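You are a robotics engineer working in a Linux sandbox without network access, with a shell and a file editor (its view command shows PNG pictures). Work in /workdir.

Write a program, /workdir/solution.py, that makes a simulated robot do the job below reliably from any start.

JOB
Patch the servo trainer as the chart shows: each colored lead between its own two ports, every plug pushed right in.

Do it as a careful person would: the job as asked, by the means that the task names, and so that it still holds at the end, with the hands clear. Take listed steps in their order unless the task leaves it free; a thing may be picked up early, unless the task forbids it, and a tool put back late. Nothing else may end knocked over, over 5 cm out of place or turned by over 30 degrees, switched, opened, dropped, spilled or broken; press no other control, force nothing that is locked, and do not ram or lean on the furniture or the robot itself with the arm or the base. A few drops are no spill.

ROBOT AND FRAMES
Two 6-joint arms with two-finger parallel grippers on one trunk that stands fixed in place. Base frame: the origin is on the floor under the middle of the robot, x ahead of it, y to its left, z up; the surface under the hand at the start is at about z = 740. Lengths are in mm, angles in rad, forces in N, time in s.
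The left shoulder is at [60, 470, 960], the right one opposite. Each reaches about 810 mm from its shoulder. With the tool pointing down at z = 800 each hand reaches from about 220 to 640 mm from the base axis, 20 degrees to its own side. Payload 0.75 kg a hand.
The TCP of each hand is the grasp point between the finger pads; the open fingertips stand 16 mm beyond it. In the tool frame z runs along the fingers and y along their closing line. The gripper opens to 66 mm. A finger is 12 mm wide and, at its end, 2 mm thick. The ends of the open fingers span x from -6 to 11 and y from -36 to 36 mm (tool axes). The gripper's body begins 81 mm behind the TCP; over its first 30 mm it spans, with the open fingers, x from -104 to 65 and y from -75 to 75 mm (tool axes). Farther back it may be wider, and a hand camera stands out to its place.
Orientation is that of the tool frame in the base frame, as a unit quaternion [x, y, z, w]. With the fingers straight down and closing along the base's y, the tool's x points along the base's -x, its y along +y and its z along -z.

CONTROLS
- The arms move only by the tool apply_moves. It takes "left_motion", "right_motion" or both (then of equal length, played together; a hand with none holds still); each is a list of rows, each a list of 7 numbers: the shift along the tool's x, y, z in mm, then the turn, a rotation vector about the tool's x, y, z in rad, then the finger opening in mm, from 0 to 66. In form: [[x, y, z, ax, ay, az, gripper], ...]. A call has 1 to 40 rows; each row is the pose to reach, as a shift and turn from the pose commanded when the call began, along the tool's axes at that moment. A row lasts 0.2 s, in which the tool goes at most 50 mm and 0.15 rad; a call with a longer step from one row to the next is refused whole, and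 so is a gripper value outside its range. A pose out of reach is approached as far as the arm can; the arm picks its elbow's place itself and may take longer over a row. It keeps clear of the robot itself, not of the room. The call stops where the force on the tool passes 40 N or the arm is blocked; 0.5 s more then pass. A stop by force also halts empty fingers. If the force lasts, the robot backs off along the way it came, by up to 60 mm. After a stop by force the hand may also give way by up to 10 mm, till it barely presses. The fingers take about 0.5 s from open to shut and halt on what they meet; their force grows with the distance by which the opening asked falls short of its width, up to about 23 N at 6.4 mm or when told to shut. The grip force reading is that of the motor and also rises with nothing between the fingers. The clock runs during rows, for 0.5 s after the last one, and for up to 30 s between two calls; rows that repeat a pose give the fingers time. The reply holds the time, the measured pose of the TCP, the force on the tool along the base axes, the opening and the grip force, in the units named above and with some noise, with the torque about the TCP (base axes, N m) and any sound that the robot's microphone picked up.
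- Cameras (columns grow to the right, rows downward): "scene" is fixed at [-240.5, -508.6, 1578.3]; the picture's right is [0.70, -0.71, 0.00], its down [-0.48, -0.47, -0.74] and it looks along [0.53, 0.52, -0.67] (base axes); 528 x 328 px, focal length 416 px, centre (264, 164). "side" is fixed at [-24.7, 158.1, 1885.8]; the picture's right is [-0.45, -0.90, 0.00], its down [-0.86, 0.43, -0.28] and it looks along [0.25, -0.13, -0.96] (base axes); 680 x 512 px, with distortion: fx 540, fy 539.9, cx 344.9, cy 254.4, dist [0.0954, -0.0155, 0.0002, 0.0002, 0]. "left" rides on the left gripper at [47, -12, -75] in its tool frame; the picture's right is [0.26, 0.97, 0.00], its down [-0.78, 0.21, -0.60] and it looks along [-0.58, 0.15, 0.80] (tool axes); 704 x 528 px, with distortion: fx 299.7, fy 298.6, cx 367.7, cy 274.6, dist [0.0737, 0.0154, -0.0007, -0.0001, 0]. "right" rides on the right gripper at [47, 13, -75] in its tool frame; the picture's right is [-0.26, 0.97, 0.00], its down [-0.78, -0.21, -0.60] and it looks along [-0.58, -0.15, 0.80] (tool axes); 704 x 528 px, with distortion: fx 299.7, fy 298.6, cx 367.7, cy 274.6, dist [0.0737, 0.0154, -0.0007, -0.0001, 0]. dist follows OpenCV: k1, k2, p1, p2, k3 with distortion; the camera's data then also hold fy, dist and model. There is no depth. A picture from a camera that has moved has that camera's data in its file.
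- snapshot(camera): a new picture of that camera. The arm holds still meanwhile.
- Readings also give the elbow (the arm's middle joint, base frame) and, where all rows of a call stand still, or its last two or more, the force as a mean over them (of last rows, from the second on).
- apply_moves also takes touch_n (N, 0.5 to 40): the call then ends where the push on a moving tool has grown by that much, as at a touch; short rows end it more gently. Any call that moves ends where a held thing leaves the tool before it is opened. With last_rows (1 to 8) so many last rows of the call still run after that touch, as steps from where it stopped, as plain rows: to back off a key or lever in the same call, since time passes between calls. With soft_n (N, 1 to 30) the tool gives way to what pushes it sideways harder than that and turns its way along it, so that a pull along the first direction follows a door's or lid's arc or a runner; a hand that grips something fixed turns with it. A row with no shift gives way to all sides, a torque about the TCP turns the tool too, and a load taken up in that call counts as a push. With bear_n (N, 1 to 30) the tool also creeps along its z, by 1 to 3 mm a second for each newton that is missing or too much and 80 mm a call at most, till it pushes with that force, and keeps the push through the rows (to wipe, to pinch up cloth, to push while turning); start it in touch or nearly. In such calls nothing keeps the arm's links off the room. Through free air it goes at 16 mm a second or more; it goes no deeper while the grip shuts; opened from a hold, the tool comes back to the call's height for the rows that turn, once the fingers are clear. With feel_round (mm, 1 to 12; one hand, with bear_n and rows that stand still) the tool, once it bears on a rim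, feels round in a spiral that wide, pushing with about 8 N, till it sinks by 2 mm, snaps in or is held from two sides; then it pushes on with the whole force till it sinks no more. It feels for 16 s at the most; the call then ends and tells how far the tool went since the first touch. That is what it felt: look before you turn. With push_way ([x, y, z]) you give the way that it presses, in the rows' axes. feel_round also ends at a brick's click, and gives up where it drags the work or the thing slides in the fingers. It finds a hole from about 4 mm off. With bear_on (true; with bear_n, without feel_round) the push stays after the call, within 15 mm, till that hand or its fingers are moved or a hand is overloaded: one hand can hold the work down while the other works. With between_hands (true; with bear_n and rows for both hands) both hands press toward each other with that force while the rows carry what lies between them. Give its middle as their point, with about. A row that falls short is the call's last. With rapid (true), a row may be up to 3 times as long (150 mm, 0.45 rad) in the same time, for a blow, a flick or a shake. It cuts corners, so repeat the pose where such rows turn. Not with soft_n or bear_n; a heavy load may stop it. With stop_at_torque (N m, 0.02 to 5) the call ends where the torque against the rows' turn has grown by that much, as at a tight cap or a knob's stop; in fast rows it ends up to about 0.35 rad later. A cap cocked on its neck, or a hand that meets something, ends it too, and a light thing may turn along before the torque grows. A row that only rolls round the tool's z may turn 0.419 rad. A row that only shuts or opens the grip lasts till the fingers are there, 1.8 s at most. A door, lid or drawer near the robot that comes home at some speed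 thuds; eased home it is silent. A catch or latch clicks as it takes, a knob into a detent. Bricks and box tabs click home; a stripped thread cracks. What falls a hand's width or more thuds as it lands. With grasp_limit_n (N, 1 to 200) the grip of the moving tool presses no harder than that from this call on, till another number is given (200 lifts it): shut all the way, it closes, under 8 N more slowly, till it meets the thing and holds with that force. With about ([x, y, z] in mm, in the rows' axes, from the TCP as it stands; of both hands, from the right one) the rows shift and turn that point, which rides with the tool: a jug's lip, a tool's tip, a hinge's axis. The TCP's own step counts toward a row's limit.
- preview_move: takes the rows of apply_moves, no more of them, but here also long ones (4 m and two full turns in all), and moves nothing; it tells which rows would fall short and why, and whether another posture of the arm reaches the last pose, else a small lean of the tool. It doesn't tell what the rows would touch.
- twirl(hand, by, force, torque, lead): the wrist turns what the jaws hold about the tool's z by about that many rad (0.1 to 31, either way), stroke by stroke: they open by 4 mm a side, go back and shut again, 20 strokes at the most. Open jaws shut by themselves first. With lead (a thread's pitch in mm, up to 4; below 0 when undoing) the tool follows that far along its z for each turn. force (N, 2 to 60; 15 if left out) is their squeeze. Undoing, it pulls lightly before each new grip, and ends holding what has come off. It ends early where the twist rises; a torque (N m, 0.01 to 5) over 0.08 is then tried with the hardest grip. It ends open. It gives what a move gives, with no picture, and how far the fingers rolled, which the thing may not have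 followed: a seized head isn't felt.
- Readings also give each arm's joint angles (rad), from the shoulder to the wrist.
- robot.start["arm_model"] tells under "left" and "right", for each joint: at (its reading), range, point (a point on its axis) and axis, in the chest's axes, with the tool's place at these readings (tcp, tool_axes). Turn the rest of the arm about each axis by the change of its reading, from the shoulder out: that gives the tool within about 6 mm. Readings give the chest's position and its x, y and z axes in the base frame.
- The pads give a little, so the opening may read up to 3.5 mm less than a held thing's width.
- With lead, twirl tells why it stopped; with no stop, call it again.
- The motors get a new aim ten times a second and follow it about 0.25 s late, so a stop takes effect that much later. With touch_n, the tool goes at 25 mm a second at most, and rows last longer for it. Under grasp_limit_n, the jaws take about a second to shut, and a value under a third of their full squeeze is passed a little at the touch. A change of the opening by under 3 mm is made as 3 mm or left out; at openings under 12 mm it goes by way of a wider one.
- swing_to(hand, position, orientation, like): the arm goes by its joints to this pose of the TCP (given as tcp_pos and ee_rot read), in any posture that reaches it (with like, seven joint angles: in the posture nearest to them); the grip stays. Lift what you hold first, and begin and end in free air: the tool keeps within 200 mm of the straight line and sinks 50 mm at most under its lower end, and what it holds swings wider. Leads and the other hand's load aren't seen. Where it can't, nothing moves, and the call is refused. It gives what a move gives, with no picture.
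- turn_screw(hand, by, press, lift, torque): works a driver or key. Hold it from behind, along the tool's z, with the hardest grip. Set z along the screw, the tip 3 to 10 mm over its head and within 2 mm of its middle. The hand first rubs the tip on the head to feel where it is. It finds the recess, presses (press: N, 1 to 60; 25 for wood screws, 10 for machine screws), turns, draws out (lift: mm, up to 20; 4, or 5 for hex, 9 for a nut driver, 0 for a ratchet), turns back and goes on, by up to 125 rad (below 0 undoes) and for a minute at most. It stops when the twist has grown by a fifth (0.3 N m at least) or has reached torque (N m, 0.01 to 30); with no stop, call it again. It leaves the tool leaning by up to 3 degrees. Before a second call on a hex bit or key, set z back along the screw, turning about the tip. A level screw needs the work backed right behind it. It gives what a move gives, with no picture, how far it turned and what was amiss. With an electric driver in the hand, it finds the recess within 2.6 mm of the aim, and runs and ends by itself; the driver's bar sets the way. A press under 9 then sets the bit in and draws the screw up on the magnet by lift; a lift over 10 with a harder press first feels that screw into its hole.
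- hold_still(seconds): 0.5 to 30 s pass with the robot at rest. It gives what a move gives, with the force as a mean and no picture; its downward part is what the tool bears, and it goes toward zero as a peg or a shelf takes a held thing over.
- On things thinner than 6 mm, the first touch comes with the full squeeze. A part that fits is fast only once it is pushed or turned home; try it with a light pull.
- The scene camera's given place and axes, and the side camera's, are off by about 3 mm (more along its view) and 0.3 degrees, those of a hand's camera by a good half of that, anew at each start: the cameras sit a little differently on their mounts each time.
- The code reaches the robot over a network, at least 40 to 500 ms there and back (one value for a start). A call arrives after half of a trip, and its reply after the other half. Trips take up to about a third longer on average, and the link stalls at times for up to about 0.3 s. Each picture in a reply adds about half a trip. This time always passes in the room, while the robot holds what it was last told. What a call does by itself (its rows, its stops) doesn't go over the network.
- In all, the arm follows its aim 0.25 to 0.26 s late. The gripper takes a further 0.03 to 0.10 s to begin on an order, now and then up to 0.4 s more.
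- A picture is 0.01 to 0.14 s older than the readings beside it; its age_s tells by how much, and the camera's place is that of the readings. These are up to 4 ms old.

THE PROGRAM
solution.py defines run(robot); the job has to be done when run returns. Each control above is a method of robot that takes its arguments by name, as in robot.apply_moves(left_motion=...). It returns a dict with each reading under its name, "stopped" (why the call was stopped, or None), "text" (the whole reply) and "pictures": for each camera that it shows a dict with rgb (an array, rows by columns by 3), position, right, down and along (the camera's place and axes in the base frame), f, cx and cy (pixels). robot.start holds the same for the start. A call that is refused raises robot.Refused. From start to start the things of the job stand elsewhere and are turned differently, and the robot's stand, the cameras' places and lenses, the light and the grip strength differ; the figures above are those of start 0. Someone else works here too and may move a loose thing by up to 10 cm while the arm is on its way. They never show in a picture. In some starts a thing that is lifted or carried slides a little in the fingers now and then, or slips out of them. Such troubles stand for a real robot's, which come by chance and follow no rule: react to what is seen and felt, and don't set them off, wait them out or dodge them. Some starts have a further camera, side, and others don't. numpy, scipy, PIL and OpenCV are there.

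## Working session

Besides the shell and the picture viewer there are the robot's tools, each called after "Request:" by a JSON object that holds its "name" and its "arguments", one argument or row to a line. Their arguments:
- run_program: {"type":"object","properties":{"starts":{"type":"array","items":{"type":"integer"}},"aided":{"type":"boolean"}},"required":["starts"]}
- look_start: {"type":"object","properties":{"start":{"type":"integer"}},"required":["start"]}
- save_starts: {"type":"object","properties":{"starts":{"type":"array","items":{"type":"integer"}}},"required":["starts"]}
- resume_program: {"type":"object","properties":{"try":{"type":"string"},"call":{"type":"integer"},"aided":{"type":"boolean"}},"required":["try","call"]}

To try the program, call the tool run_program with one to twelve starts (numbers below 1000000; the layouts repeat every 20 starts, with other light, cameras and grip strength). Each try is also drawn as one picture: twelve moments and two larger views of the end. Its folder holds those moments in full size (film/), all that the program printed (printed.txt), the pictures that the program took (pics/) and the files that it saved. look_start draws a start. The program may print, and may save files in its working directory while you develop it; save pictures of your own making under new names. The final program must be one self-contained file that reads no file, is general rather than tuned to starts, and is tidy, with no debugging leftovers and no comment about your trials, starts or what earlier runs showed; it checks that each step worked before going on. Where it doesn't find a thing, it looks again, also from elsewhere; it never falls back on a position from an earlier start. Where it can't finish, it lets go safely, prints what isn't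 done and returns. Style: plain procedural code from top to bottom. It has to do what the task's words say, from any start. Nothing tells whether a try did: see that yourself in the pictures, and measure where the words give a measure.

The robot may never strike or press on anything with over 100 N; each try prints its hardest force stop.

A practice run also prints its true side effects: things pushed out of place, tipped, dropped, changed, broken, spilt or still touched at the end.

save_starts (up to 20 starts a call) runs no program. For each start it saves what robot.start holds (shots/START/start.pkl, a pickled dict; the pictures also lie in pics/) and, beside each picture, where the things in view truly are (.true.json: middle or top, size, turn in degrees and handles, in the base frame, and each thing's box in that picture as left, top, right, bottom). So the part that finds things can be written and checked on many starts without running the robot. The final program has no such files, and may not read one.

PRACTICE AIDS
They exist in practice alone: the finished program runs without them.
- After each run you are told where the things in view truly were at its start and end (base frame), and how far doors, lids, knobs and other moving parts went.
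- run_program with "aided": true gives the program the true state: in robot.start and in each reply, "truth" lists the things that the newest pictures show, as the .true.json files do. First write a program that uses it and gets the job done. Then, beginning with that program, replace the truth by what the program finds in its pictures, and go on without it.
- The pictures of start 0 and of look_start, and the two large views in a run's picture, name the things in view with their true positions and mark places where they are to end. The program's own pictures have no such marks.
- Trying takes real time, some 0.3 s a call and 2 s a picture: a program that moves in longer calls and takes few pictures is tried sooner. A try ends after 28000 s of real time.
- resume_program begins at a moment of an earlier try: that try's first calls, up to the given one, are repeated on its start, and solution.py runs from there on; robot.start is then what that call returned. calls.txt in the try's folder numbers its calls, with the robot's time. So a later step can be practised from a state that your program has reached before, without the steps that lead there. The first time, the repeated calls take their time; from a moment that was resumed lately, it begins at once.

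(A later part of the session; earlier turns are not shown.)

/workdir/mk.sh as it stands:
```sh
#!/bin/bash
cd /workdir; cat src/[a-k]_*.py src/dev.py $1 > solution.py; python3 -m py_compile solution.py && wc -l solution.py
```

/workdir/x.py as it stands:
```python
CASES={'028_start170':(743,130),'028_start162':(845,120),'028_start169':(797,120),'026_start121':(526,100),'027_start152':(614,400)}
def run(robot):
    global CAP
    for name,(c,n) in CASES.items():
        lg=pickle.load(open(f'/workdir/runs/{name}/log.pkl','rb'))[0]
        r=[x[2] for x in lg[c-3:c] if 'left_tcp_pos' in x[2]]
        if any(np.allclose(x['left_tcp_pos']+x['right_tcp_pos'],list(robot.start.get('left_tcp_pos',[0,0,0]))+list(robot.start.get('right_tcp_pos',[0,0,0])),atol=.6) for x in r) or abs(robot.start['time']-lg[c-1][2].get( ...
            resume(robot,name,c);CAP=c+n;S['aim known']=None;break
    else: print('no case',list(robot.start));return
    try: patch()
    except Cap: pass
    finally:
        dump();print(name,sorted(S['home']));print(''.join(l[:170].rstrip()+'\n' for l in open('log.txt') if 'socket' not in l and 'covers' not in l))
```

```bash
cd /workdir && ./mk.sh x.py && cat src/a_base.py src/b_arm.py src/dev.py
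```

```text
2158 solution.py
"""Patch the servo trainer as its chart shows.

Lengths are in mm, angles in rad unless a name says degrees. A pose is a 4 x 4 matrix.
The trainer's frame has its origin on the table under the middle of the row of ports,
x into the ports and z up. A plug's frame has its origin in the middle of its body and
x along its pin.
"""
import itertools

import cv2
import numpy as np
from scipy import ndimage
from scipy.optimize import least_squares
from scipy.sparse.csgraph import dijkstra
from scipy.spatial.transform import Rotation

HANDS = ("left", "right")
OTHER = {"left": "right", "right": "left"}
SIDE = {"left": 1.0, "right": -1.0}
JOINTS = [0, 1, 3, 4, 5, 6]
TABLE_Z = 740.0

PORT_Y = 297.5 - np.cumsum([0, 70, 45, 45, 70, 45, 45, 70, 45, 70, 45, 45])
MODULES = ((0, 0), (1, 3), (4, 6), (7, 8), (9, 11))
PORT_Z = 47.0
RING_R = 8.6
PANEL_HALF = 31.05
PANEL_Z = (4.2, 80.7)
LABEL_X = (4.95, 54.5)
BOX_SIZE = (100.0, 331.0, 85.2)
TABLE_FRONT, TABLE_SIDE = -300.0, 625.0

S = {}


# ---------------------------------------------------------------- geometry

def pose(rot=None, pos=None):
    out = np.eye(4)
    if rot is not None:
        out[:3, :3] = rot
    if pos is not None:
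        out[:3, 3] = pos
    return out


def shift(x=0.0, y=0.0, z=0.0):
    return pose(pos=[x, y, z])


def turn(axis, degrees):
    return pose(Rotation.from_euler(axis, degrees, degrees=True).as_matrix())


def twist(v):
    return pose(Rotation.from_rotvec(v[3:6]).as_matrix(), v[:3])


def untwist(t):
    return np.r_[t[:3, 3], Rotation.from_matrix(t[:3, :3]).as_rotvec()]


def inv(t):
    return pose(t[:3, :3].T, -t[:3, :3].T @ t[:3, 3])


def carry(t, points):
    return np.asarray(points, float) @ t[:3, :3].T + t[:3, 3]


def blend(a, b, u):
    rot = Rotation.from_matrix(a[:3, :3].T @ b[:3, :3]).as_rotvec()
    return pose(a[:3, :3] @ Rotation.from_rotvec(u * rot).as_matrix(), a[:3, 3] + u * (b[:3, 3] - a[:3, 3]))


def apart(a, b):
    return np.linalg.norm(a[:3, 3] - b[:3, 3])


def heading(t):
    return np.degrees(np.arctan2(t[1, 0], t[0, 0]))


def levelled(t):
    return pose(pos=t[:3, 3]) @ turn("z", heading(t))


def wrap(degrees):
    return (degrees + 180.0) % 360.0 - 180.0


def tool_at(pos, yaw=0.0, tilt=0.0, roll=0.0):
    """The tool over pos, facing yaw, its fingers tilted forward from straight down."""
    return pose(pos=pos) @ turn("z", yaw) @ turn("x", roll) @ turn("y", 180.0 - tilt)


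# ---------------------------------------------------------------- cameras

def make_view(picture):
    axes = np.array([picture["right"], picture["down"], picture["along"]], float).T
    rgb = np.asarray(picture["rgb"]).astype(np.float32)
    return {"rgb": rgb, "gray": cv2.GaussianBlur(rgb.mean(2), (0, 0), 0.7),
            "pose": pose(Rotation.from_matrix(axes).as_matrix(), picture["position"]),
            "f": np.array([picture["f"], picture.get("fy", picture["f"])], float),
            "c": np.array([picture["cx"], picture["cy"]], float),
            "dist": np.array(picture.get("dist", np.zeros(5)), float)}


def pixels(view, cam_points):
    """Pixels of points given in the camera's frame; far outside for those not in front."""
    depth = np.maximum(cam_points[..., 2], 1e-3)
    x = np.clip(cam_points[..., 0] / depth, -2.0, 2.0)
    y = np.clip(cam_points[..., 1] / depth, -2.0, 2.0)
    k1, k2, p1, p2, k3 = view["dist"]
    r = x * x + y * y
    gain = np.maximum(1 + r * (k1 + r * (k2 + r * k3)), 0.7)
    u = x * gain + 2 * p1 * x * y + p2 * (r + 2 * x * x)
    v = y * gain + 2 * p2 * x * y + p1 * (r + 2 * y * y)
    return np.stack([u, v], -1) * view["f"] + view["c"]


def project(view, points):
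    return pixels(view, carry(inv(view["pose"]), points))


def sample(image, uv, outside=np.nan):
    uv = np.asarray(uv, np.float32)
    flat = uv.reshape(-1, 2)
    count = len(flat)
    flat = np.pad(flat, ((0, 1024 - count % 1024), (0, 0))).reshape(-1, 1024, 2)
    got = cv2.remap(image, flat, None, cv2.INTER_LINEAR, borderValue=(outside,) * 4)
    return got.reshape((-1,) + image.shape[2:])[:count].reshape(uv.shape[:-1] + image.shape[2:])


def edge_search(image, uv, normals, span):
    """The steepest rise of image along each normal: offset, steepness, level and validity."""
    steps = np.arange(-span - 0.5, span + 0.6, 0.5)
    profile = sample(image, uv[:, None] + steps[None, :, None] * normals[:, None])
    ok = np.isfinite(profile).all(1)
    profile = np.nan_to_num(profile)
    slope = profile[:, 2:] - profile[:, :-2]
    rows = np.arange(len(uv))
    best = np.clip(slope.argmax(1), 1, slope.shape[1] - 2)
    before, peak, after = slope[rows, best - 1], slope[rows, best], slope[rows, best + 1]
    offset = steps[1:-1][best] + 0.25 * (before - after) / np.minimum(before - 2 * peak + after, -1e-6)
    return offset, peak, profile[rows, best + 1], ok & (peak >= before) & (peak >= after)


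# ---------------------------------------------------------------- the arms

STIFFNESS = np.array([150e3, 200e3, 260e3, 65e3, 190e3, 30e3])


def about_z(angle):
    c, s = np.cos(angle), np.sin(angle)
    return np.array([[c, -s, 0], [s, c, 0], [0, 0, 1]])


def about_y(angle):
    c, s = np.cos(angle), np.sin(angle)
    return np.array([[c, 0, s], [0, 1, 0], [-s, 0, c]])


def set_up_arm(hand, start):
    model = start["arm_model"][hand]
    points = np.array(model["point"], float)[JOINTS]
    at = np.array(model["at"], float)[JOINTS]
    way = np.sign(model["axis"][0][2])
    read = read_pose(hand, start)
    S[hand] = {"shoulder": points[1] + start["chest position"],
               "signs": np.array([way, 1, 1, way, 1, way]),
               "upper": (about_z(way * at[0]) @ about_y(at[1])).T @ (points[2] - points[1]) * [1, 0, 1],
               "fore": np.linalg.norm(points[4] - points[2]),
               "hand": np.linalg.norm(model["tcp"] - points[4]),
               "range": np.array(model["range"], float)[JOINTS],
               "mount": inv(read) @ make_view(start["pictures"][hand])["pose"],
               "errors": np.zeros(12), "aim": read, "way": np.zeros(6), "grip": 66.0, "caught": False}
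    S[hand]["nominal mount"] = S[hand]["mount"]


def read_pose(hand, reply):
    return pose(Rotation.from_quat(reply[hand + "_ee_rot"]).as_matrix(), reply[hand + "_tcp_pos"])


def arm_chain(hand, q):
    """The tool's pose by the motors' readings q, with each joint's axis and a point on it."""
    arm = S[hand]
    a = q * arm["signs"]
    upper = about_z(a[0]) @ about_y(a[1])
    fore = upper @ about_y(a[2]) @ about_z(a[3])
    rot = fore @ about_y(a[4]) @ about_z(a[5])
    elbow = arm["shoulder"] + upper @ arm["upper"]
    wrist = elbow + fore[:, 2] * arm["fore"]
    axes = np.array([[0, 0, 1], upper[:, 1], upper[:, 1], fore[:, 2], fore[:, 1], rot[:, 2]]) * arm["signs"][:, None]
    points = np.array([arm["shoulder"], arm["shoulder"], elbow, wrist, wrist, wrist])
    return pose(rot, wrist + rot[:, 2] * arm["hand"]), axes, points


def motor_pose(hand, q):
    return arm_chain(hand, q)[0]


def motor_joints(hand, tool):
    """The elbow-up posture that gives this pose by the motors' readings, or None."""
    arm = S[hand]
    reach = tool[:3, 3] - tool[:3, 2] * arm["hand"] - arm["shoulder"]
    upper, span = np.linalg.norm(arm["upper"]), np.linalg.norm(reach)
    bend = (span ** 2 - upper ** 2 - arm["fore"] ** 2) / (2 * upper * arm["fore"])
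    if abs(bend) > 1:
        return None
    bend, kink = np.arccos(bend), np.arctan2(arm["upper"][0], arm["upper"][2])
    base = np.arctan2(reach[1], reach[0])
    lean = np.arccos(reach[2] / span) - np.arctan2(arm["fore"] * np.sin(bend), upper + arm["fore"] * np.cos(bend))
    rest = (about_z(base) @ about_y(lean + bend)).T @ tool[:3, :3]
    return arm["signs"] * [base, lean - kink, bend + kink, np.arctan2(rest[1, 2], rest[0, 2]),
                           np.arccos(np.clip(rest[2, 2], -1, 1)), np.arctan2(rest[2, 1], -rest[2, 0])]


def true_pose(hand, q, errors=None):
    errors = S[hand]["errors"] if errors is None else errors
    return motor_pose(hand, q + errors[:6]) @ twist(errors[6:])


def joints_for(hand, tool):
    errors = S[hand]["errors"]
    q = motor_joints(hand, tool @ inv(twist(errors[6:])))
    return None if q is None else q - errors[:6]


def hand_pose(hand):
    return true_pose(hand, S[hand]["q"])


def posture(hand, tool):
    """The joints for this true pose if they keep off their limits and singular postures, else None."""
    q = joints_for(hand, tool)
    low, high = S[hand]["range"].T
    if q is None or (q < low + 0.08).any() or (q > high - 0.08).any() or q[2] < 0.75 or abs(q[3]) > 2.0 or q[4] < 0.3:
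        return None
    return q


def strain(q):
    """How awkward a posture is: stretched, with a straight wrist, or rolled to the limit."""
    return 6 * max(1.25 - q[2], 0) + 8 * max(0.55 - q[4], 0) + 4 * max(abs(q[5]) - 2.7, 0)


def jacobian(hand, q):
    tool, axes, points = arm_chain(hand, q)
    return np.cross(axes, tool[:3, 3] - points).T


def take_readings(reply):
    for hand in HANDS:
        arm = S[hand]
        coarse = np.array(reply[hand + "_joint angles"], float)[JOINTS]
        fine = motor_joints(hand, read_pose(hand, reply))
        arm["q"] = fine if fine is not None and np.abs(fine - coarse).max() < 0.01 else coarse
        arm["force"] = np.array(reply[hand + "_ft_force"], float)
        arm["opening"] = reply[hand + "_opening"]
    S["heard"] = str(reply.get("heard", ""))
    return reply


def drag(hand, q, way):
    """How far each motor's aim has to lead its joint to move it this way against friction and weight."""
    tool, _, points = arm_chain(hand, q)
    shoulder_arm, elbow_arm = np.linalg.norm((0.7 * points[3] + 0.3 * tool[:3, 3] - points[1:3])[:, :2], axis=1)
    low = -np.array([0.001, 0.018 + 5.4e-5 * shoulder_arm, 0.002 + 4e-5 * elbow_arm, 0.004, 0.004, 0.003])
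    high = np.array([0.001, -0.003, 0.003, 0.004, 0.004, 0.003])
    return (high + low) / 2 + way * (high - low) / 2


def swing(hand, q):
    """Go by the joints; this also makes the motors' aim known."""
    arm = S[hand]
    aim = motor_pose(hand, q + drag(hand, q, 0))
    like = np.zeros(7)
    like[JOINTS] = q
    try:
        reply = S["robot"].swing_to(hand=hand, position=aim[:3, 3].tolist(), like=like.tolist(),
                                    orientation=Rotation.from_matrix(aim[:3, :3]).as_quat().tolist())
    except S["robot"].Refused as refusal:
        say("swing refused", refusal)  #D
        return False
    take_readings(reply)
    arm["way"], arm["aim"] = np.zeros(6), motor_pose(hand, arm["q"]) if reply["stopped"] else aim
    S["aim known"] = None if reply["stopped"] else hand
    return not reply["stopped"]


def play(hand, aims, grip):
    """Send the motors' aims, a pose for each row; False if the arm was stopped or fell short."""
    arm = S[hand]
    for first in range(0, len(aims), 40):
        back, part = inv(arm["aim"]), aims[first:first + 40]
        rows = [untwist(back @ aim).tolist() + [float(grip)] for aim in part]
        try:
            reply = take_readings(S["robot"].apply_moves(**{hand + "_motion": rows}))
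        except S["robot"].Refused as refusal:
            say("rows refused", refusal)  #D
            return False
        arm["aim"], arm["grip"] = part[-1], grip
        if reply["stopped"] or "short" in reply["text"]:
            arm["aim"], S["aim known"] = motor_pose(hand, arm["q"]), None
            return False
    return True


def follow(hand, postures, grip=None, rest=1, push=(0, 0, 0), origin=None):
    """Lead the joints through these postures, each motor's aim ahead by its drag and by the push wanted."""
    arm = S[hand]
    if any(q is None for q in postures):
        say("follow: out of reach")  #D
        return False
    if S["aim known"] != hand:
        swing(hand, arm["q"])
    aims, before = [], arm["q"] if origin is None else origin
    for q in postures:
        moving = np.abs(q - before) > 7e-4
        arm["way"], before = np.where(moving, np.sign(q - before), arm["way"]), np.where(moving, q, before)
        aim = motor_pose(hand, q + drag(hand, q, arm["way"]) + jacobian(hand, q).T @ push / STIFFNESS)
        aims += line(aims[-1] if aims else arm["aim"], aim, 48, 0.14)
    return play(hand, aims + aims[-1:] * rest, arm["grip"] if grip is None else grip)


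def line(start, goal, step, angle=0.1):
    change = untwist(inv(start) @ goal)
    count = int(max(np.linalg.norm(change[:3]) / step, np.linalg.norm(change[3:]) / angle)) + 1
    return [blend(start, goal, (k + 1) / count) for k in range(count)]


def go(hand, goal, step=10, **options):
    """Move the tool straight to a true pose nearby."""
    return follow(hand, [joints_for(hand, tool) for tool in line(hand_pose(hand), goal, step)], **options)


def steer(hand, goals, step=8):
    """Move through true poses, each time making up for the miss at the one before; the lead it took, or None."""
    lead = np.zeros(3)
    for goal in goals:
        if not go(hand, pose(pos=lead) @ goal, step):
            return None
        lead = np.clip(lead + 0.7 * (goal[:3, 3] - hand_pose(hand)[:3, 3]), -2.5, 2.5)
    return lead


def relax(hand):
    """Stop pushing: each motor aims at the place where its joint is."""
    S[hand]["way"] = np.zeros(6)
    follow(hand, [S[hand]["q"]])


def set_grip(hand, opening):
    if S["aim known"] != hand:
        swing(hand, S[hand]["q"])
    play(hand, [S[hand]["aim"]] * 4, opening)
    return S[hand]["opening"]


def look(hand):
    """A picture of the hand's camera, placed where that camera truly is."""
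    arm = S[hand]
    view = make_view(S["robot"].snapshot(camera=hand)["pictures"][hand])
    q = motor_joints(hand, view["pose"] @ inv(arm["nominal mount"]))
    if q is not None and np.abs(q - arm["q"]).max() < 0.1:
        arm["q"] = q
    view.update(hand=hand, q=arm["q"], opening=arm["opening"])
    return place_view(view)


def place_view(view):
    view["pose"] = true_pose(view["hand"], view["q"]) @ S[view["hand"]]["mount"]
    view["clear"] = clear_of_fingers(view)
    return view

import pickle,time as _time
np.set_printoptions(suppress=True,linewidth=200,precision=1)
LOG=[];CAP=1650
class Cap(Exception): pass
_f=open('log.txt','w')
def say(*a):
    print(f"[{S.get('calls',0)} v{len(VIEWS)-1}]",*a,file=_f);_f.flush()
def wrap_robot(robot):
    class W: pass
    w=W();w.Refused=robot.Refused;w.start=robot.start
    def mk(n):
        def f(**k):
            if S.get('calls',0)>CAP: raise Cap()
            r=getattr(robot,n)(**k);S['calls']=S.get('calls',0)+1;S['t']=r.get('time',S.get('t',0))
            LOG.append((n,k,{a:b for a,b in r.items() if a!='pictures'}))
            if 'thud' in str(r.get('heard','')): say('THUD',r['heard'])
            if r.get('stopped') or 'short' in r['text']: say('STOP',r['stopped'],[l for l in r['text'].split('\n') if not l.startswith(('left_','right_','chest','time','left j','right j','stop'))])
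            return r
        return f
    for n in ('apply_moves','snapshot','swing_to','hold_still','preview_move'): setattr(w,n,mk(n))
    return w
VIEWS=[]
_look=look
def look(hand):
    v=_look(hand);VIEWS.append({**{k:x for k,x in v.items() if k not in('rgb','gray','clear')},'jpg':None,'call':S['calls'],'held':S[hand].get('held'),'plugged':dict(S['plugged'])});say('look',len(VIEWS)-1,hand[0]) if False else None;return v
_check_grip=check_grip
def true_plug(color,near):
    t=[x for x in LOG[-1][2].get('truth',[]) if x['name']==color+' plug']
    return min(t,key=lambda x:np.linalg.norm(np.array(x['centre'])-near)) if t else None
def check_grip(view,color,*a):
    ok=_check_grip(view,color,*a);hand=view['hand'];P=true_pose(hand,view['q'])@S[hand]['held'];c=carry(P,[10,0,0])
    t=true_plug(color,c)
    if t:
        tr=S['trainer'][:3,3];F=shift(470 if tr[0]<495 else 520,round((tr[1]-10)/50)*50+10,740);L=local(P)
        say('   TRUTH centre est-true',carry(L,[10,0,0])-carry(inv(F),t['centre']),'true',carry(inv(F),t['centre']),'tilt',t.get('tilt'),'yaw',t.get('yaw'),t.get('foot_top_z'),'est pitch',round(np.degrees(np.arcsin(L[2,0])),1),'head',round(heading(L),1))
    return ok
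def dump():
    pickle.dump((LOG,VIEWS,state()),open('log.pkl','wb'))
def resume(robot,path):
    S.update(pickle.load(open('/workdir/runs/'+path+'/log.pkl','rb'))[2]);S['robot']=wrap_robot(robot)
def extra(r): return [l for l in r['text'].split('\n') if not l.startswith(('left_','right_','chest','time','left j','right j'))]

def state(): return {**{k:v for k,v in S.items() if k!='robot'},'lying':[{**p,'view':None} for p in S['lying']]}
def where(p):T=local(p);return f"({T[0,3]:.0f},{T[1,3]:.0f},{T[2,3]:.1f},{heading(T):.0f})"
def brief(f): return f"h{f['hits']} s{f['share']:.2f} e{f['ends']} r{f['rear']} p{f['pin']} t{f['tip']}"
STATES={}
_next_job=next_job
def next_job():
    import copy;st=state();st['cords']={c:(m*255).astype(np.uint8) for c,m in st['cords'].items()};STATES[S['calls']]=zlib.compress(pickle.dumps(st),1);return _next_job()
import zlib
_run=run
def run(robot):
    try: _run(robot)
    except Cap: say('CAP')
    finally: dump();pickle.dump(STATES,open('states.pkl','wb'));say('END',S.get('t'),sorted(S['home']),'cpu',round(_time.process_time()),'MB',__import__('resource').getrusage(0).ru_maxrss//1000)
def resume(robot,path,call):
    S.update(pickle.loads(zlib.decompress(pickle.load(open('/workdir/runs/'+path+'/states.pkl','rb'))[call])));S['robot']=wrap_robot(robot)
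    S['cords']={c:m.astype(np.float32)/255 for c,m in S['cords'].items()};S.setdefault('tugs',{c:[] for c in COLORS});S.setdefault('nudges',[]);S.setdefault('covers',{c:[] for c in COLORS});S['calls']=call
```

```bash
cd /workdir && cat src/j_act.py src/k_main.py
```

```text
# ---------------------------------------------------------------- taking and laying down

LIFT = 65.0


def hover(job):
    """Go over the job's plug and look at it closely; the job takes the grasp that suits what is seen."""
    color = job["plug"]["color"]
    for _ in range(3):
        hand, before = job["hand"], job["plug"]["pose"]
        if not travel(hand, posture(hand, shift(0, 0, HOVER) @ job["tool"]), OPEN):
            return False
        view = look(hand)
        note_table(view)
        seen = [plug for plug in lying(color) if plug["view"] is view and apart(plug["pose"], before) < 70]
        if not seen:
            say("not seen from hover")  #D
            S["lying"] = [plug for plug in S["lying"] if plug["color"] != color or apart(plug["pose"], before) > 1]
            S["phantoms"][color].append(before)
            return False
        plug = min(seen, key=lambda plug: apart(plug["pose"], before))
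        best = best_grasp(color, plug["pose"], job["port"], detour=job["detour"])
        same = best and best_grasp(color, plug["pose"], job["port"], best["cost"] + 3, [job["grasp"]], [hand], job["detour"])
        say("hover", where(plug["pose"]), brief(plug), best and (best["grasp"]["name"], round(best["cost"], 1)), bool(same))  #D
        if best is None:
            return False
        job.update(same or best, plug=plug)
        if same and apart(plug["pose"], before) < 20 and plug["pose"][:3, 0] @ before[:3, 0] > 0.9:
            return True
    return False


def holding(hand):
    return -2 < S[hand]["opening"] - S[hand]["width"] < 2.6


def drawn_clear(hand, plug, tool):
    """The tool's pose that draws a gripped plug out from under the ports, or its pin from under a cord."""
    points = carry(local(plug["pose"]), [(x, 0, PORT_Z - BODY_R) for x in range(-20, 51, 10)])
    if any(box_distance(points, *plugged_box(port)) < 10 for port in S["plugged"]):
        return pose(pos=S["trainer"][:3, 0] * (plugged_box(0)[0][0] - 10 - points[:, 0].max())) @ tool
    if loop_gap(points[4:]).min() < 8 or crossed(plug["view"], plug["color"], plug["pose"]):
        for distance in (45, 25):
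            backed = pose(pos=levelled(plug["pose"])[:3, 0] * -distance) @ tool
            q = posture(hand, backed)
            if q is not None and clearance(hand, q, 2 * BODY_R, held=S[hand]["held"]) > 1:
                return backed
    return tool


def pick_up(job):
    """Close the fingers on the job's plug and lift it."""
    hand, plug, tool = job["hand"], job["plug"], job["tool"]
    S[hand]["caught"] = False
    S[hand]["width"] = 2 * (BODY_R if job["grasp"]["station"] < BODY_HALF else PIN_R) - 1
    steer(hand, [shift(0, 0, height) @ tool for height in (20, 8, 3, 0)])
    if apart(hand_pose(hand), tool) < (5.5 if plug["color"] in S["setbacks"] else 4):
        set_grip(hand, 0)
    say("grip", (inv(levelled(plug["pose"])) @ hand_pose(hand) @ inv(job["grasp"]["tool"]))[:3, 3], S[hand]["opening"], S[hand]["force"])  #D
    S[hand]["held"] = pinched(inv(hand_pose(hand)) @ levelled(plug["pose"]))
    if holding(hand):
        forget(plug)
        job["tool"] = drawn_clear(hand, plug, tool)
        if job["tool"] is not tool:
            say("DRAW", job["tool"][:3, 3] - tool[:3, 3])  #D
            go(hand, shift(0, 0, 5) @ job["tool"], 8, rest=0)
        go(hand, shift(0, 0, HOVER) @ job["tool"], 8, rest=0)
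        go(hand, shift(0, 0, LIFT) @ job["tool"], 10, rest=0)
    return holding(hand)


def let_go(hand):
    """Open the fingers where they are and draw the hand up."""
    relax(hand)
    set_grip(hand, OPEN)
    go(hand, shift(0, 0, 30) @ hand_pose(hand), 8, rest=0)
    rise(hand)


def carry_to(hand, tool):
    """Carry the held plug; a stop on the way means that it has caught on a cord."""
    q = posture(hand, tool)
    if q is not None:
        S[hand]["caught"] = not follow(hand, best_route(hand, S[hand]["q"], q, OPEN, 18, S[hand]["held"])[0])
    return q is not None and holding(hand) and apart(hand_pose(hand), tool) < 10


def lay_down(job):
    """Lay the held plug on a free spot, or else back where it came from; returns the place."""
    hand, held = job["hand"], S[job["hand"]]["held"]
    tool = None if S[hand]["caught"] else best_spot(hand, held, job)
    lowest = carry(local(job["tool"] @ held), [(TAIL, 0, 0), (PIN_TIP, 0, 0)])[:, 2].min()
    for tool in ([] if tool is None else [tool]) + [shift(0, 0, max(PIN_R - lowest, 0)) @ job["tool"]]:
        say("lay down at", where(tool @ held))  #D
        if holding(hand) and carry_to(hand, shift(0, 0, HOVER) @ tool):
            steer(hand, [shift(0, 0, height) @ tool for height in (10, 0)])
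            break
    place = local(hand_pose(hand))[:2, 3]
    let_go(hand)
    return place


def tug(plan):
    """Pinch a cord on the table and pull it a short way."""
    hand, color, point = plan["hand"], plan["color"], plan["point"]
    say("TUG", color, point, plan["move"], plan["end"], hand, plan["grasp"]["name"], round(plan["cost"], 1))  #D
    S["tugs"][color].append(point)
    if not travel(hand, posture(hand, shift(0, 0, HOVER) @ plan["tool"]), plan["grasp"]["opening"]):
        return
    note_table(look(hand))
    offsets = cord_points(color)[:, :2] - point
    offset = min(offsets, key=np.linalg.norm, default=np.full(2, np.inf))
    say("cord offset", offset)  #D
    if np.linalg.norm(offset) < 15:
        tool = shift(*(S["trainer"][:2, :2] @ offset)) @ plan["tool"]
        steer(hand, [shift(0, 0, height) @ tool for height in (20, 8, 3, 0)])
        set_grip(hand, 0)
        say("pinched", S[hand]["opening"], (inv(tool) @ hand_pose(hand))[:3, 3], S[hand]["force"])  #D
        for move, height in (((0, 0), 15), (plan["move"], 15), (plan["move"], 5)):
            if not go(hand, shift(*move, height) @ tool, 8, rest=0):
                break
        say("pulled", S[hand]["opening"], S[hand]["force"])  #D
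        let_go(hand)


# ---------------------------------------------------------------- plugging in

HOME, STAYS, PUSH_Z = 30.0, 14.5, -2.5
FACE_AIMS = np.array([(0, 0), (0, 0), (0, 0), (2, 0), (-2, 0), (0, 2.5), (0, -2.5), (2.5, -2), (2.5, 2), (-2.5, 2),
                      (-2.5, -2), (0, -4.5), (4, 0), (0, 4.5), (-4, 0)]) + (0, 0.5)
WIGGLE = np.array([(0, 0)] * 3 + [(0, -2), (1.5, 0), (0, 2), (-1.5, 0)] * 4)


def check_grip(view, color):
    """Measure anew how the plug sits in the fingers; False if it is back to front or not to be made out."""
    arm, fine = S[view["hand"]], np.linspace(-1, 1, 7)
    score, held = match_grip(view, color, arm["held"], np.arange(-39, 40, 1.5), range(-9, 10), (-0.5, 0, 0.5), range(-3, 7))
    held = match_grip(view, color, held, np.linspace(-2, 2, 9), fine, fine[2:5], fine)[1]
    change = untwist(inv(arm["held"]) @ held)  #D
    say("grip check", round(score, 1), view["opening"], change[:3], round(np.degrees(change[4])), "tip", carry(inv(arm["held"]) @ held, [PIN_TIP, 0, 0]) - [PIN_TIP, 0, 0])  #D
    if score > 4:
        arm["held"] = held
    if cord_score(view, color, hand_pose(view["hand"]) @ arm["held"]) < -0.5:
        say("REVERSED")  #D
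        arm["held"] = arm["held"] @ turn("z", 180)
        return False
    return score > 4 or S["setbacks"].count(color) > 3


def has_swung(view, color):
    """Whether the face has turned the plug pin down in the fingers instead of letting it in."""
    arm = S[view["hand"]]
    score, held = match_grip(view, color, pitched(arm["held"], 75), range(-30, 31, 2), range(-15, 4), (0,), range(-6, 7))
    straight = max(match_grip(view, color, arm["held"], range(-20, 21, 2), range(-15, 4), (0,), range(-3, 4))[0], 5)
    say("swung?", round(score, 1), round(straight, 1), "SWUNG" * bool(score > straight))  #D
    if score > straight:
        arm["held"] = held
    return score > straight


def ring_in(view, port):
    """A port's pose, shifted along the face till its ring matches the picture."""
    angles, shifted = np.arange(40) * np.pi / 20, np.zeros(3)
    outs = np.c_[0 * angles, np.cos(angles), np.sin(angles)]
    for span in (6, 4, 2, 2):
        uv, left, up = project(view, carry(port_pose(port), RING_R * outs + shifted + 0.1 * np.diag([0, 1, 1])[:, None]))
        inward = uv.mean(0) - uv
        inward /= np.linalg.norm(inward, axis=1)[:, None]
        offset, peak, level, ok = edge_search(view["gray"], uv, inward, span)
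        ok &= (sample(view["clear"], uv, 0.0) > 0.99) & (peak > np.maximum(0.08 * level, 2.5))
        slope = 10 * np.c_[((left - uv) * inward).sum(1), ((up - uv) * inward).sum(1), 0.1 * np.ones(len(uv))]
        fit = least_squares(lambda x: np.r_[(slope @ x - offset)[ok], (x[:2] + shifted[1:]) * 0.3, x[2] * 3],
                            np.zeros(3), loss="cauchy", f_scale=span / 4)
        shifted[1:] += fit.x[:2]
    hits = (np.abs(fit.fun[:-3]) < 0.7).sum()
    say("ring", hits, shifted, round(fit.x[2], 1))  #D
    return port_pose(port) @ pose(pos=shifted * (hits >= 12))


def socket_in(view, port):
    """A port's pose as a picture from above shows it; the picture also refines the calibration."""
    fit = track_trainer(view, inv(view["pose"]) @ S["trainer"], (6, 4, 3, 2, 2), (2.0, 0.006))
    if fit["hits"] > 120 and len(S["sights"]) < 45 and add_sight(view, fit):
        calibrate()
        place_view(view)
    socket = port_pose(port, view["pose"] @ fit["seen"] if fit["hits"] >= 60 and fit["share"] > 0.45 else None)
    say("socket", fit["hits"], round(fit["share"], 2), (inv(port_pose(port)) @ socket)[:3, 3])  #D
    return socket


def seated_depth(view, socket, color):
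    """How deep the plug of this color sits in a port, or None if the picture shows none there; a shallow one may sag."""
    def best_fit(starts, spread):
        return max((fit_plug(view, color, socket @ start, spread, (5, 3, 2, 2), 0.0, roll) for roll in (0, 45) for start in starts),
                   key=lambda fit: fit["hits"] + fit["ends"])

    best = best_fit([shift(depth - PIN_TIP) for depth in (30, 26, 22, 18, 14, 10)], (4.0, 0.5, 0.3, 0.15, 0.02, 0.02))
    if best["share"] < 0.6:
        sagging = best_fit([turn("z", yaw) @ turn("y", -sag) @ shift(depth - PIN_TIP) for yaw in (-5, 0, 5)
                            for sag in (3, 9) for depth in (11, 6)], (3.0, 1.5, 1.0, 0.15, 0.04, 0.04))
        best = sagging if sagging["share"] > 0.65 and sagging["hits"] > max(best["hits"], 18) else best
    depth = (inv(socket) @ best["pose"])[0, 3] + PIN_TIP
    say("seated", color, round(depth, 1), brief(best))  #D
    return depth if best["hits"] >= 12 and best["share"] > 0.33 and best["ends"] >= 3 and depth < HOME + 2.5 else None


def point_in(hand, socket, point):
    """Where a point that rides on the tool is in a port's frame."""
    return (inv(socket) @ hand_pose(hand) @ point)[:3, 3]


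def creep(hand, socket, point, aims, end, most, lead, run_up=4.0):
    """Creep along a port's axis till a point on the tool is at end, or for one step past the plug's snap.

    Each stall brings the next aim and a harder push. Returns where the point got to and whether it snapped.
    """
    force, stalls, snapped = 0.0, 0, False
    trace = []  #D
    for _ in range(50):
        before = point_in(hand, socket, point)
        if (before[0] > end or stalls == len(aims)) and not snapped:
            break
        aim = aims[min(stalls, len(aims) - 1)]
        goal = socket @ shift(before[0] + 2.5, *(aim + lead)) @ inv(point)
        behind = joints_for(hand, pose(pos=socket[:3, 0] * -run_up) @ hand_pose(hand))
        moved = follow(hand, [joints_for(hand, goal)], push=socket[:3, 0] * force, origin=behind)
        after, load = point_in(hand, socket, point), np.linalg.norm(S[hand]["force"])
        trace.append(f"{force:.0f}:{after[0]:.1f},{after[1]:.1f},{after[2]:.1f}/{-S[hand]['force'] @ socket[:3, 0]:.0f}")  #D
        done, snapped = snapped, snapped or "snap" in S["heard"]
        if done or not moved or np.linalg.norm(after[1:] - aim) > 8:
            break
        lead[:] = np.clip(lead + 0.4 * (aim - after[1:]), -4, 4)
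        if after[0] < before[0] + 0.7:
            stalls += 1
            force = min(force + 3 * (load < 34), most)
        elif after[0] > before[0] + 3:
            force = max(force - 4, 0)
    say("creep", "snap" * snapped, " ".join(trace))  #D
    return point_in(hand, socket, point), snapped


def feed(hand, port, socket, tip):
    """Find the hole with the held plug's tip and push the pin in as far as the grip can; False if it is not found."""
    lead = steer(hand, [socket @ shift(depth, *FACE_AIMS[0]) @ inv(tip) for depth in (-9, -6, -3.5)])
    if lead is None:
        return False
    lead = (lead @ socket[:3, :3])[1:]
    entry, _ = creep(hand, socket, tip, FACE_AIMS, 7, 6, lead, 1.0)
    if entry[0] < 7 or not holding(hand):
        return False
    for attempt, aim in enumerate((0.6 * entry[1:], (0, 0), (0, -1), (0, 1.5))):
        if attempt:
            say("BACK OFF", entry)  #D
            go(hand, socket @ shift(entry[0] - 3, *aim) @ inv(tip))
        entry, snapped = creep(hand, socket, tip, aim + WIGGLE[:10], HOME + 1, 18, lead)
        if snapped:
            S["snapped"].add(port)
        if snapped or entry[0] > STAYS + 3 or not holding(hand):
            break
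    return True


def shed(hand, socket):
    """Tip the held plug pin down in front of a port and draw it back, so that a cord on its pin slides off."""
    for x, z in ((-115, 15), (-150, 50)):
        carry_to(hand, socket @ shift(x, 0, z) @ turn("y", 45) @ inv(S[hand]["held"]))


def plug_in(job):
    """Carry the held plug to its port and put its pin in far enough to stay; True if it is likely to be there."""
    hand, color, port = job["hand"], job["plug"]["color"], job["port"]
    socket, way, swung = port_pose(port), way_in(hand, S[hand]["held"], port), False
    for depth in sorted({job["lane"] + PIN_TIP, GATE_DEPTH}):
        if not (way and carry_to(hand, tool_for(socket, S[hand]["held"], way[1], depth, 0, GATE_RISE))):
            return False
    for pitch in (0, -2, 0, -3.5):
        view = look(hand)
        way = not swung and check_grip(view, color) and way_in(hand, S[hand]["held"], port)
        if not (way and holding(hand)):
            return False
        if crossed(view, color, hand_pose(hand) @ S[hand]["held"]):
            say("SHED")  #D
            shed(hand, socket)
            if carry_to(hand, tool_for(socket, S[hand]["held"], way[1], GATE_DEPTH, 0, GATE_RISE)):
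                continue
            return False
        steer(hand, [tool_for(socket, S[hand]["held"], way[1], depth, 0, above) for depth, above in ((-32, 6), (-14, 1))], 10)
        view = look(hand)
        if not (holding(hand) and check_grip(view, color)):
            return False
        socket, tip = ring_in(view, port), S[hand]["held"] @ shift(PIN_TIP) @ turn("x", -way[1]) @ turn("y", pitch)
        if feed(hand, port, socket, tip):
            if port in S["snapped"]:
                return True
            relax(hand)
            view = look(hand)
            swung = has_swung(view, color)
            if not swung and (seated_depth(view, socket, color) or point_in(hand, socket, tip)[0]) > STAYS:
                return True
        back = socket[:3, 0] * -(point_in(hand, socket, tip)[0] + 15)
        if not (holding(hand) and go(hand, pose(pos=back) @ hand_pose(hand), 4, rest=0) and holding(hand)):
            return True
        go(hand, pose(pos=socket[:3, :3] @ (-30, 0, 15)) @ hand_pose(hand))
    return False


def pusher(tilt, roll):
    """The point of the tool that pushes a plug from behind: just over the front corners of the fingertips."""
    return inv(turn("x", roll) @ tool_at([0, 0, PUSH_Z], 0, tilt) @ shift(3, 0, -16))


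def straddle(hand, socket, point, x):
    """Lower the open fingers on both sides of a port's axis, this far along it; the lead it took, or None."""
    for heights in ((30, 10, 3, 0), (15, 5, 0), (20, 10, 3, 0)):
        lead = steer(hand, [socket @ shift(x, 0, height) @ inv(point) for height in heights], 12)
        say("straddle", point_in(hand, socket, point)) if np.hypot(*point_in(hand, socket, point)[1:]) >= 3 else 0  #D
        if lead is not None and np.hypot(*point_in(hand, socket, point)[1:]) < 3:
            return lead
    return None


def push(hand, socket, point, depth, wiggle):
    """Close the fingers loosely behind a plug's body and push ever harder till it snaps home or goes no farther."""
    lead, snapped = straddle(hand, socket, point, depth - PIN_TIP - BODY_HALF - 5), False
    if lead is not None:
        set_grip(hand, 8)
        end = HOME - PIN_TIP - BODY_HALF + 3
        _, snapped = creep(hand, socket, point, wiggle * 0.6, end, 42, (lead @ socket[:3, :3])[1:])
        go(hand, pose(pos=socket[:3, 0] * -2) @ hand_pose(hand))
    set_grip(hand, OPEN)
    go(hand, shift(-4, 0, 30) @ hand_pose(hand), 8, rest=0)
    return snapped


def pull_out(hand, port, socket, point, depth):
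    """Draw out a plug that does not go home, free it of any cord on its pin, and lay it down."""
    say("PULL OUT", port)  #D
    arm, color, outward = S[hand], S["plugged"][port], turn("z", 180)
    if straddle(hand, socket, point, depth - PIN_TIP) is not None:
        set_grip(hand, 0)
    arm["width"] = np.clip(arm["opening"], 2 * BODY_R - 1, 2 * BODY_R)
    arm["held"] = pinched(inv(hand_pose(hand)) @ socket @ shift(depth - PIN_TIP))
    for _ in range(4):
        if holding(hand):
            creep(hand, socket @ outward, point @ outward, WIGGLE * 0.6, PIN_TIP - 8, 36, np.zeros(2))
    if not (holding(hand) and point_in(hand, socket, point)[0] < 10 - PIN_TIP):
        let_go(hand)
        return
    del S["plugged"][port]
    S["snapped"].discard(port)
    go(hand, pose(pos=socket[:3, 0] * -35) @ hand_pose(hand), 4, rest=0)
    shed(hand, socket)
    lay_down({"hand": hand, "plug": {"color": color}, "port": port, "mate": None,
              "tool": socket @ shift(-130, 0, BODY_R - PORT_Z) @ inv(arm["held"])})
    forget_lead(color)


def is_home(port, depth):
    """A plug that has snapped is given some leeway once it has twice been pushed on and goes no farther."""
    return depth is not None and depth > HOME - (2.0 if S["nudges"].count(port) > 1 else 0.7)


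def press_home(port):
    """Look at the plug in a port and push it till it is right in; returns the last picture if nothing moved after it."""
    socket, color, options, view, unseen = port_pose(port), S["plugged"][port], [], None, 0
    for hand, tilt, roll in itertools.product(HANDS, (25, 32), (0, 10, -10, 20, -20)):
        point = pusher(tilt, roll)
        over, *low = (posture(hand, socket @ shift(x, 0, z) @ inv(point))
                      for x, z in ((-20 if port in S["snapped"] else -32, 95), (-55, 0), (-31, 0)))
        if over is not None and all(q is not None for q in low):
            cost = strain(low[1]) + abs(roll) / 10 + (tilt - 25) / 10 + 0.3 * np.abs(over - S[hand]["q"]).max()
            options.append([cost, hand, point, over])
    for attempt in range(6 if options else 0):
        option = min(options, key=lambda option: option[0])
        _, hand, point, over = option
        option[0] += 0.7 * attempt
        if not travel(hand, over, OPEN):
            continue
        view = look(hand)
        socket = socket_in(view, port)
        depth = seated_depth(view, socket, color)
        if depth is None:
            option[0] += 2
            unseen += 1
            if unseen == 3:
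                del S["plugged"][port]
                S["snapped"].discard(port)
                break
        elif is_home(port, depth):
            S["home"].add(port)
            break
        elif S["pushes"].count(port) == 15:
            break
        else:
            view, nudge = None, port in S["snapped"] and depth > HOME - 2
            S["pushes"].append(port)
            if nudge:
                S["nudges"].append(port)
            if S["pushes"].count(port) % 4 == 0 and not nudge:
                pull_out(hand, port, socket, point, depth)
                if port not in S["plugged"]:
                    break
            elif push(hand, socket, point, depth, WIGGLE[:11] if nudge else WIGGLE):
                S["snapped"].add(port)
                break
    return view


# ---------------------------------------------------------------- the job

def forget_lead(color):
    S["lying"] = [plug for plug in S["lying"] if plug["color"] != color]
    S["cords"][color][:], S["phantoms"][color] = 0, []
    S["sought"].discard(color)


def do_job(job):
    """Take one plug to its port, or to a better place, and look at what that changed."""
    color, port = job["plug"]["color"], job["port"]
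    place = place_of(job["plug"])
    say("JOB", color, where(job["plug"]["pose"]), "->", port, job["hand"], job["grasp"]["name"], round(job["cost"], 1), job["direct"], job["aside"], job["lane"])  #D
    if not hover(job):
        S["setbacks"].append(color)
        S["tried"].append((color, job["grasp"]["name"]))
        return place
    hand = job["hand"]
    if not pick_up(job):
        say("pick failed")  #D
        S["setbacks"].append(color)
        S["tried"].append((color, job["grasp"]["name"]))
        let_go(hand)
    elif job["direct"] and not job["aside"] and plug_in(job):
        for other in covered_by(color, port):
            S["covers"][other].append(port)
        S["plugged"][port] = color
        let_go(hand)
        if port not in S["snapped"]:
            press_home(port)
        place = job.get("end", (-130, PORT_Y[port]))
    else:
        S["setbacks"] += [color] * (job["direct"] and not job["aside"])
        S["tried"].append((color, job["grasp"]["name"]))
        place = lay_down(job)
    forget_lead(color)
    return place


def found_in_port(color):
    """Whether a plug that is missing from the table sits in one of its ports."""
    for port in free_ports(color):
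        S["plugged"][port] = color
        press_home(port)
        if port in S["plugged"]:
            return True
    return False


def check_all():
    """Look along the ports and push in whatever is not right in; again after any push."""
    for _ in range(3):
        view, pushes, S["home"] = None, len(S["pushes"]), set()
        for port in sorted(S["plugged"]):
            if view and is_home(port, seated_depth(view, socket_in(view, port), S["plugged"][port])):
                S["home"].add(port)
            else:
                view = press_home(port)
        if len(S["pushes"]) == pushes:
            break


def patch():
    """Plug in all that can be reached, check it, and search again while something is left to do."""
    for _ in range(3):
        for _ in range(40):
            note_covers()
            say("covers", {c: v for c, v in S["covers"].items() if v and free_ports(c)})  #D
            job = next_job()
            plan = next_tug(job is None)
            if plan:
                if not (plan["lost"] and found_in_port(plan["color"])):
                    tug(plan)
                forget_lead(plan["color"])
                place = plan["end"]
            elif job:
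                place = do_job(job)
            else:
                break
            if len(S["plugged"]) < len(PORT_Y):
                note_table(look_at((place[0], place[1], 0), 330))
                search_table(place)
        check_all()
        if len(S["home"]) == len(PORT_Y):
            return
        S["sought"] = set()
        search_table((-130, 0), everywhere=len(S["plugged"]) < len(PORT_Y))


def run(robot):
    S.update({"robot": robot, "aim known": None, "plugged": {}, "snapped": set(), "home": set(), "lying": [],
              "sought": set(), "tried": [], "setbacks": [], "pushes": [], "nudges": [],
              "cords": {color: np.zeros(MAP_X.shape, np.float32) for color in COLORS}})
    S.update({name: {color: [] for color in COLORS} for name in ("tugs", "phantoms", "covers")})
    S["robot"] = wrap_robot(robot)  #D
    if not get_bearings(robot.start):
        print("Not done: the trainer was not found, so nothing is patched.")
        return
    S["wiring"] = read_chart()
    if S["wiring"]:
        search_table((-230, 400), everywhere=True)
        patch()
    for hand in HANDS:
        park(hand)
    if not S["wiring"]:
        print("Not done: the chart could not be read, so nothing is patched.")
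        return
    undone = [f"{color} in port {port + 1}" for color in COLORS for port in S["wiring"][color] if port not in S["home"]]
    print("Not done: " + ", ".join(undone) + "." if undone else "All twelve plugs are right in.")
```

Request:
{"name": "resume_program", "arguments": {
  "try": "028_start169",
  "call": 797
}}

```text
start 169: the program ran to its end; ended at 1285 s after 48 calls; force stops 0; side effects: none; picture: runs/032_start169/film.png
truly, at the start (base frame, mm): red lead middle [267.0, 266.0, 743.0]; red plug middle [256.0, 419.0, 747.0], turned 174.0 degrees; red plug middle [275.0, 113.0, 747.0], turned 13.0 degrees; yellow lead middle [440.0, -300.0, 743.0]; yellow plug middle [437.0, -147.0, 747.0], turned 172.0 degrees; yellow plug middle [446.0, -453.0, 747.0], turned 172.0 degrees; blue lead middle [346.0, -253.0, 743.0]; blue plug middle [342.0, -100.0, 747.0], turned 175.0 degrees; blue plug middle [359.0, -405.0, 747.0], turned 12.0 degrees; black lead middle [445.0, 178.0, 744.0]; black plug middle [492.0, 312.0, 747.0], turned 163.0 degrees; black plug middle [320.0, 116.0, 747.0], turned 162.0 degrees; green lead middle [479.0, -6.0, 744.0]; green plug middle [414.0, 248.0, 747.0], turned -148.0 degrees; green plug middle [504.0, -267.0, 747.0], turned 179.0 degrees; orange lead middle [384.0, 54.0, 743.0]
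truly, at the end (base frame, mm): red lead middle [424.0, 278.0, 777.0]; red plug middle [513.0, 307.0, 787.0], turned 86.0 degrees; red plug middle [513.0, 237.0, 787.0], turned -145.0 degrees; yellow lead middle [424.0, 112.0, 774.0]; yellow plug middle [513.0, 148.0, 787.0], turned -30.0 degrees; yellow plug middle [513.0, 78.0, 787.0], turned -100.0 degrees; blue lead middle [424.0, -49.0, 778.0]; blue plug middle [513.0, -12.0, 787.0], turned 89.0 degrees; blue plug middle [513.0, -82.0, 787.0], turned -98.0 degrees; black lead middle [424.0, -156.0, 776.0]; black plug middle [513.0, -127.0, 787.0], turned -101.0 degrees; black plug middle [513.0, -197.0, 787.0], turned -95.0 degrees; green lead middle [390.0, -96.0, 763.0]; green plug middle [513.0, 32.0, 787.0], turned -88.0 degrees; green plug middle [513.0, -243.0, 787.0], turned -90.0 degrees; orange lead middle [378.0, -38.0, 755.0]
028_start169 [0, 1, 2, 3, 4, 5, 6, 7, 8, 9, 10, 11]
[802 v0] seated red 29.8 h47 s1.00 e23 r8 p5 t4
[802 v0] seated red 30.1 h35 s0.95 e15 r0 p6 t3
[802 v0] seated orange 30.4 h25 s0.93 e15 r0 p8 t4
[802 v0] seated yellow 30.0 h0 s0.00 e0 r0 p0 t0
[804 v1] seated yellow 30.0 h46 s0.96 e23 r9 p6 t3
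[804 v1] seated yellow 30.6 h35 s0.95 e14 r0 p7 t5
[804 v1] seated green 30.2 h22 s0.88 e14 r0 p6 t4
[804 v1] seated blue 30.0 h0 s0.00 e0 r0 p4 t3
[808 v2] seated blue 30.3 h42 s0.89 e23 r8 p9 t5
[808 v2] seated blue 30.2 h38 s0.81 e21 r6 p7 t5
[808 v2] seated black 30.1 h38 s0.83 e21 r7 p6 t4
[808 v2] seated black 30.0 h18 s1.00 e15 r0 p3 t3
[808 v2] seated green 30.0 h0 s0.00 e0 r0 p3 t3
[810 v3] seated green 28.5 h47 s0.98 e24 r9 p6 t4
[828 v3] creep  0:-38.2,0.4,-0.4/9 3:-37.4,-0.5,-0.4/11 3:-36.8,-0.2,-0.2/12 6:-36.3,0.4,-0.4/13 9:-35.0,0.6,-0.6/20 9:-34.8,0.6,-0.8/21 12:-34.8,0.5,-0.8/24 15:-34.7,0.3
[833 v4] seated green 30.0 h47 s1.00 e23 r8 p7 t5
[833 v4] seated orange 30.3 h43 s0.91 e22 r7 p11 t5
[837 v5] seated red 29.8 h46 s0.96 e24 r9 p2 t1
[837 v5] seated red 30.1 h30 s0.86 e15 r0 p7 t3
[837 v5] seated orange 30.4 h25 s1.00 e15 r0 p8 t3
[837 v5] seated yellow 30.0 h0 s0.00 e0 r0 p0 t0
[839 v6] seated yellow 30.0 h46 s0.96 e23 r9 p6 t3
[839 v6] seated yellow 30.5 h33 s0.87 e14 r0 p7 t5
[839 v6] seated green 30.3 h21 s0.84 e14 r0 p7 t4
[839 v6] seated blue 30.1 h2 s0.33 e2 r0 p4 t3
[843 v7] seated blue 30.2 h43 s0.91 e23 r8 p10 t4
[843 v7] seated blue 30.2 h41 s0.87 e23 r8 p5 t3
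[843 v7] seated black 30.1 h39 s0.85 e22 r7 p5 t2
[843 v7] seated black 30.0 h19 s1.00 e15 r0 p3 t3
[843 v7] seated green 30.0 h0 s0.00 e0 r0 p5 t5
[845 v8] seated green 30.0 h47 s1.00 e23 r8 p4 t1
[845 v8] seated orange 30.3 h40 s0.85 e20 r6 p10 t5
```

Request:
{"name": "resume_program", "arguments": {
  "try": "028_start170",
  "call": 743
}}

```text
start 170: the program ran to its end; ended at 1427 s after 93 calls; force stops 1, the hardest at 40 N; side effects: none; picture: runs/033_start170/film.png
truly, at the start (base frame, mm): red lead middle [251.0, 237.0, 743.0]; red plug middle [252.0, 390.0, 747.0], turned 171.0 degrees; red plug middle [248.0, 84.0, 747.0], turned 9.0 degrees; yellow lead middle [316.0, -181.0, 743.0]; yellow plug middle [327.0, -29.0, 747.0], turned 167.0 degrees; yellow plug middle [308.0, -334.0, 747.0], turned 166.0 degrees; blue lead middle [335.0, -294.0, 743.0]; blue plug middle [338.0, -140.0, 747.0], turned 172.0 degrees; blue plug middle [340.0, -446.0, 747.0], turned 9.0 degrees; black lead middle [331.0, 244.0, 743.0]; black plug middle [332.0, 396.0, 747.0], turned 6.0 degrees; black plug middle [321.0, 91.0, 747.0], turned 170.0 degrees; green lead middle [459.0, 117.0, 743.0]; green plug middle [478.0, 380.0, 747.0], turned 7.0 degrees; green plug middle [439.0, -145.0, 747.0], turned 166.0 degrees; orange lead middle [489.0, 116.0, 743.0]
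truly, at the end (base frame, mm): red lead middle [424.0, 279.0, 779.0]; red plug middle [513.0, 308.0, 787.0], turned 91.0 degrees; red plug middle [513.0, 238.0, 787.0], turned -89.0 degrees; yellow lead middle [423.0, 114.0, 779.0]; yellow plug middle [513.0, 148.0, 787.0], turned 89.0 degrees; yellow plug middle [513.0, 78.0, 787.0], turned -26.0 degrees; blue lead middle [431.0, -55.0, 773.0]; blue plug middle [513.0, -12.0, 787.0], turned 89.0 degrees; blue plug middle [513.0, -82.0, 787.0], turned -110.0 degrees; black lead middle [480.0, -189.0, 792.0]; black plug middle [513.0, -127.0, 787.0], turned 54.0 degrees; black plug middle [513.0, -197.0, 787.0], turned 93.0 degrees; green lead middle [389.0, -96.0, 760.0]; green plug middle [513.0, 33.0, 787.0], turned -89.0 degrees; green plug middle [513.0, -242.0, 787.0], turned -90.0 degrees; orange lead middle [377.0, -39.0, 756.0]
028_start170 [0, 1, 2, 3, 4, 5, 6, 7, 8, 9, 10, 11]
[743 v-1] JOB black (-92,-95,7.0,144) -> 8 right (-9, 5, -10, 0) 22.4 True False -107.0
[746 v0] hover (-92,-94,7.0,143) h28 s0.74 e11 r6 p10 t4 ((-9, 5, -10, 0), np.float64(17.5)) True
[751 v0] grip [ 0.2 -0.3  0.5] 13.1 [-4.5 -2.8  5. ]
[754 v0] STOP stopped in row 9 (right hand): the force on the tool passed its limit at 40 N (the readings are from after the stop); the commanded pose is now the measured
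[754 v0] lay down at (-91,-94,6.6,143)
[764 v1] search done; missing set()
[764 v1] TUG black [ -48.  -129.5] [-34.9 -60.7] [ -76.6 -141.8] right (0, 5, 10, 180) 12.7
[764 v1] travel failed -3.3637759667799543
[768 v2] cord offset [ 0.  -1.5]
[773 v2] pinched 1.7 [-1.4  3.7 -1.5] [-6.9 -5.9  3.1]
[776 v2] pulled 1.7 [0.7 1.4 3.7]
[782 v3] search done; missing set()
[782 v3] JOB black (-121,-150,7.0,159) -> 8 right (4, 25, 0, 0) 1.0 True False -107.0
[784 v4] hover (-122,-149,6.4,159) h47 s1.00 e23 r8 p13 t4 ((4, 25, 0, 0), np.float64(1.0)) True
[789 v4] grip [0.8 0.5 1.4] 12.9 [-10.2  -8.    2.6]
[793 v5] grip check 17.3 12.7 [ 0.   0.  -0.4] -1 tip [0. 0. 0.]
[796 v6] grip check 16.6 12.7 [-1.   0.3  1.1] 1 tip [-1.   0.3  0.3]
[796 v6] ring 26 [ 0.   0.3 -0.1] -0.1
[805 v6] creep  0:-2.8,-0.2,0.5/9 0:-1.5,-0.1,1.0/10 0:-0.1,0.2,0.3/9 0:0.2,0.4,0.6/10 3:3.1,-0.1,1.0/10 3:7.7,0.1,0.9/6
[820 v6] creep snap 0:8.1,0.0,0.5/9 3:9.5,-0.1,0.3/13 3:10.0,0.0,0.3/14 6:13.1,0.0,0.7/8 2:14.1,0.1,0.4/12 2:15.0,0.2,0.4/13 2:15.6,0.3,0.6/13 5:17.0,0.2,0.4/18 5:17.5,0.
[828 v7] seated red 30.2 h41 s0.87 e19 r4 p3 t1
[828 v7] seated red 30.2 h33 s0.92 e15 r0 p8 t5
[828 v7] seated orange 30.3 h22 s0.88 e15 r0 p7 t3
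[828 v7] seated yellow 30.0 h0 s0.00 e0 r0 p0 t0
[830 v8] seated yellow 30.1 h36 s0.75 e24 r9 p4 t1
[830 v8] seated yellow 30.6 h31 s0.86 e14 r0 p6 t4
[830 v8] seated green 30.1 h20 s0.83 e14 r0 p10 t4
[830 v8] seated blue 30.0 h0 s0.00 e0 r0 p5 t4
[834 v9] seated blue 30.1 h42 s0.88 e24 r9 p10 t4
[834 v9] seated blue 30.1 h37 s0.79 e21 r6 p6 t4
[834 v9] seated black 30.0 h39 s0.85 e22 r7 p7 t4
[834 v9] seated black 30.0 h16 s1.00 e13 r0 p3 t3
[834 v9] seated green 30.0 h0 s0.00 e0 r0 p0 t0
[836 v10] seated green 30.0 h38 s0.81 e20 r5 p8 t5
[836 v10] seated orange 30.1 h44 s0.94 e23 r8 p7 t2
```

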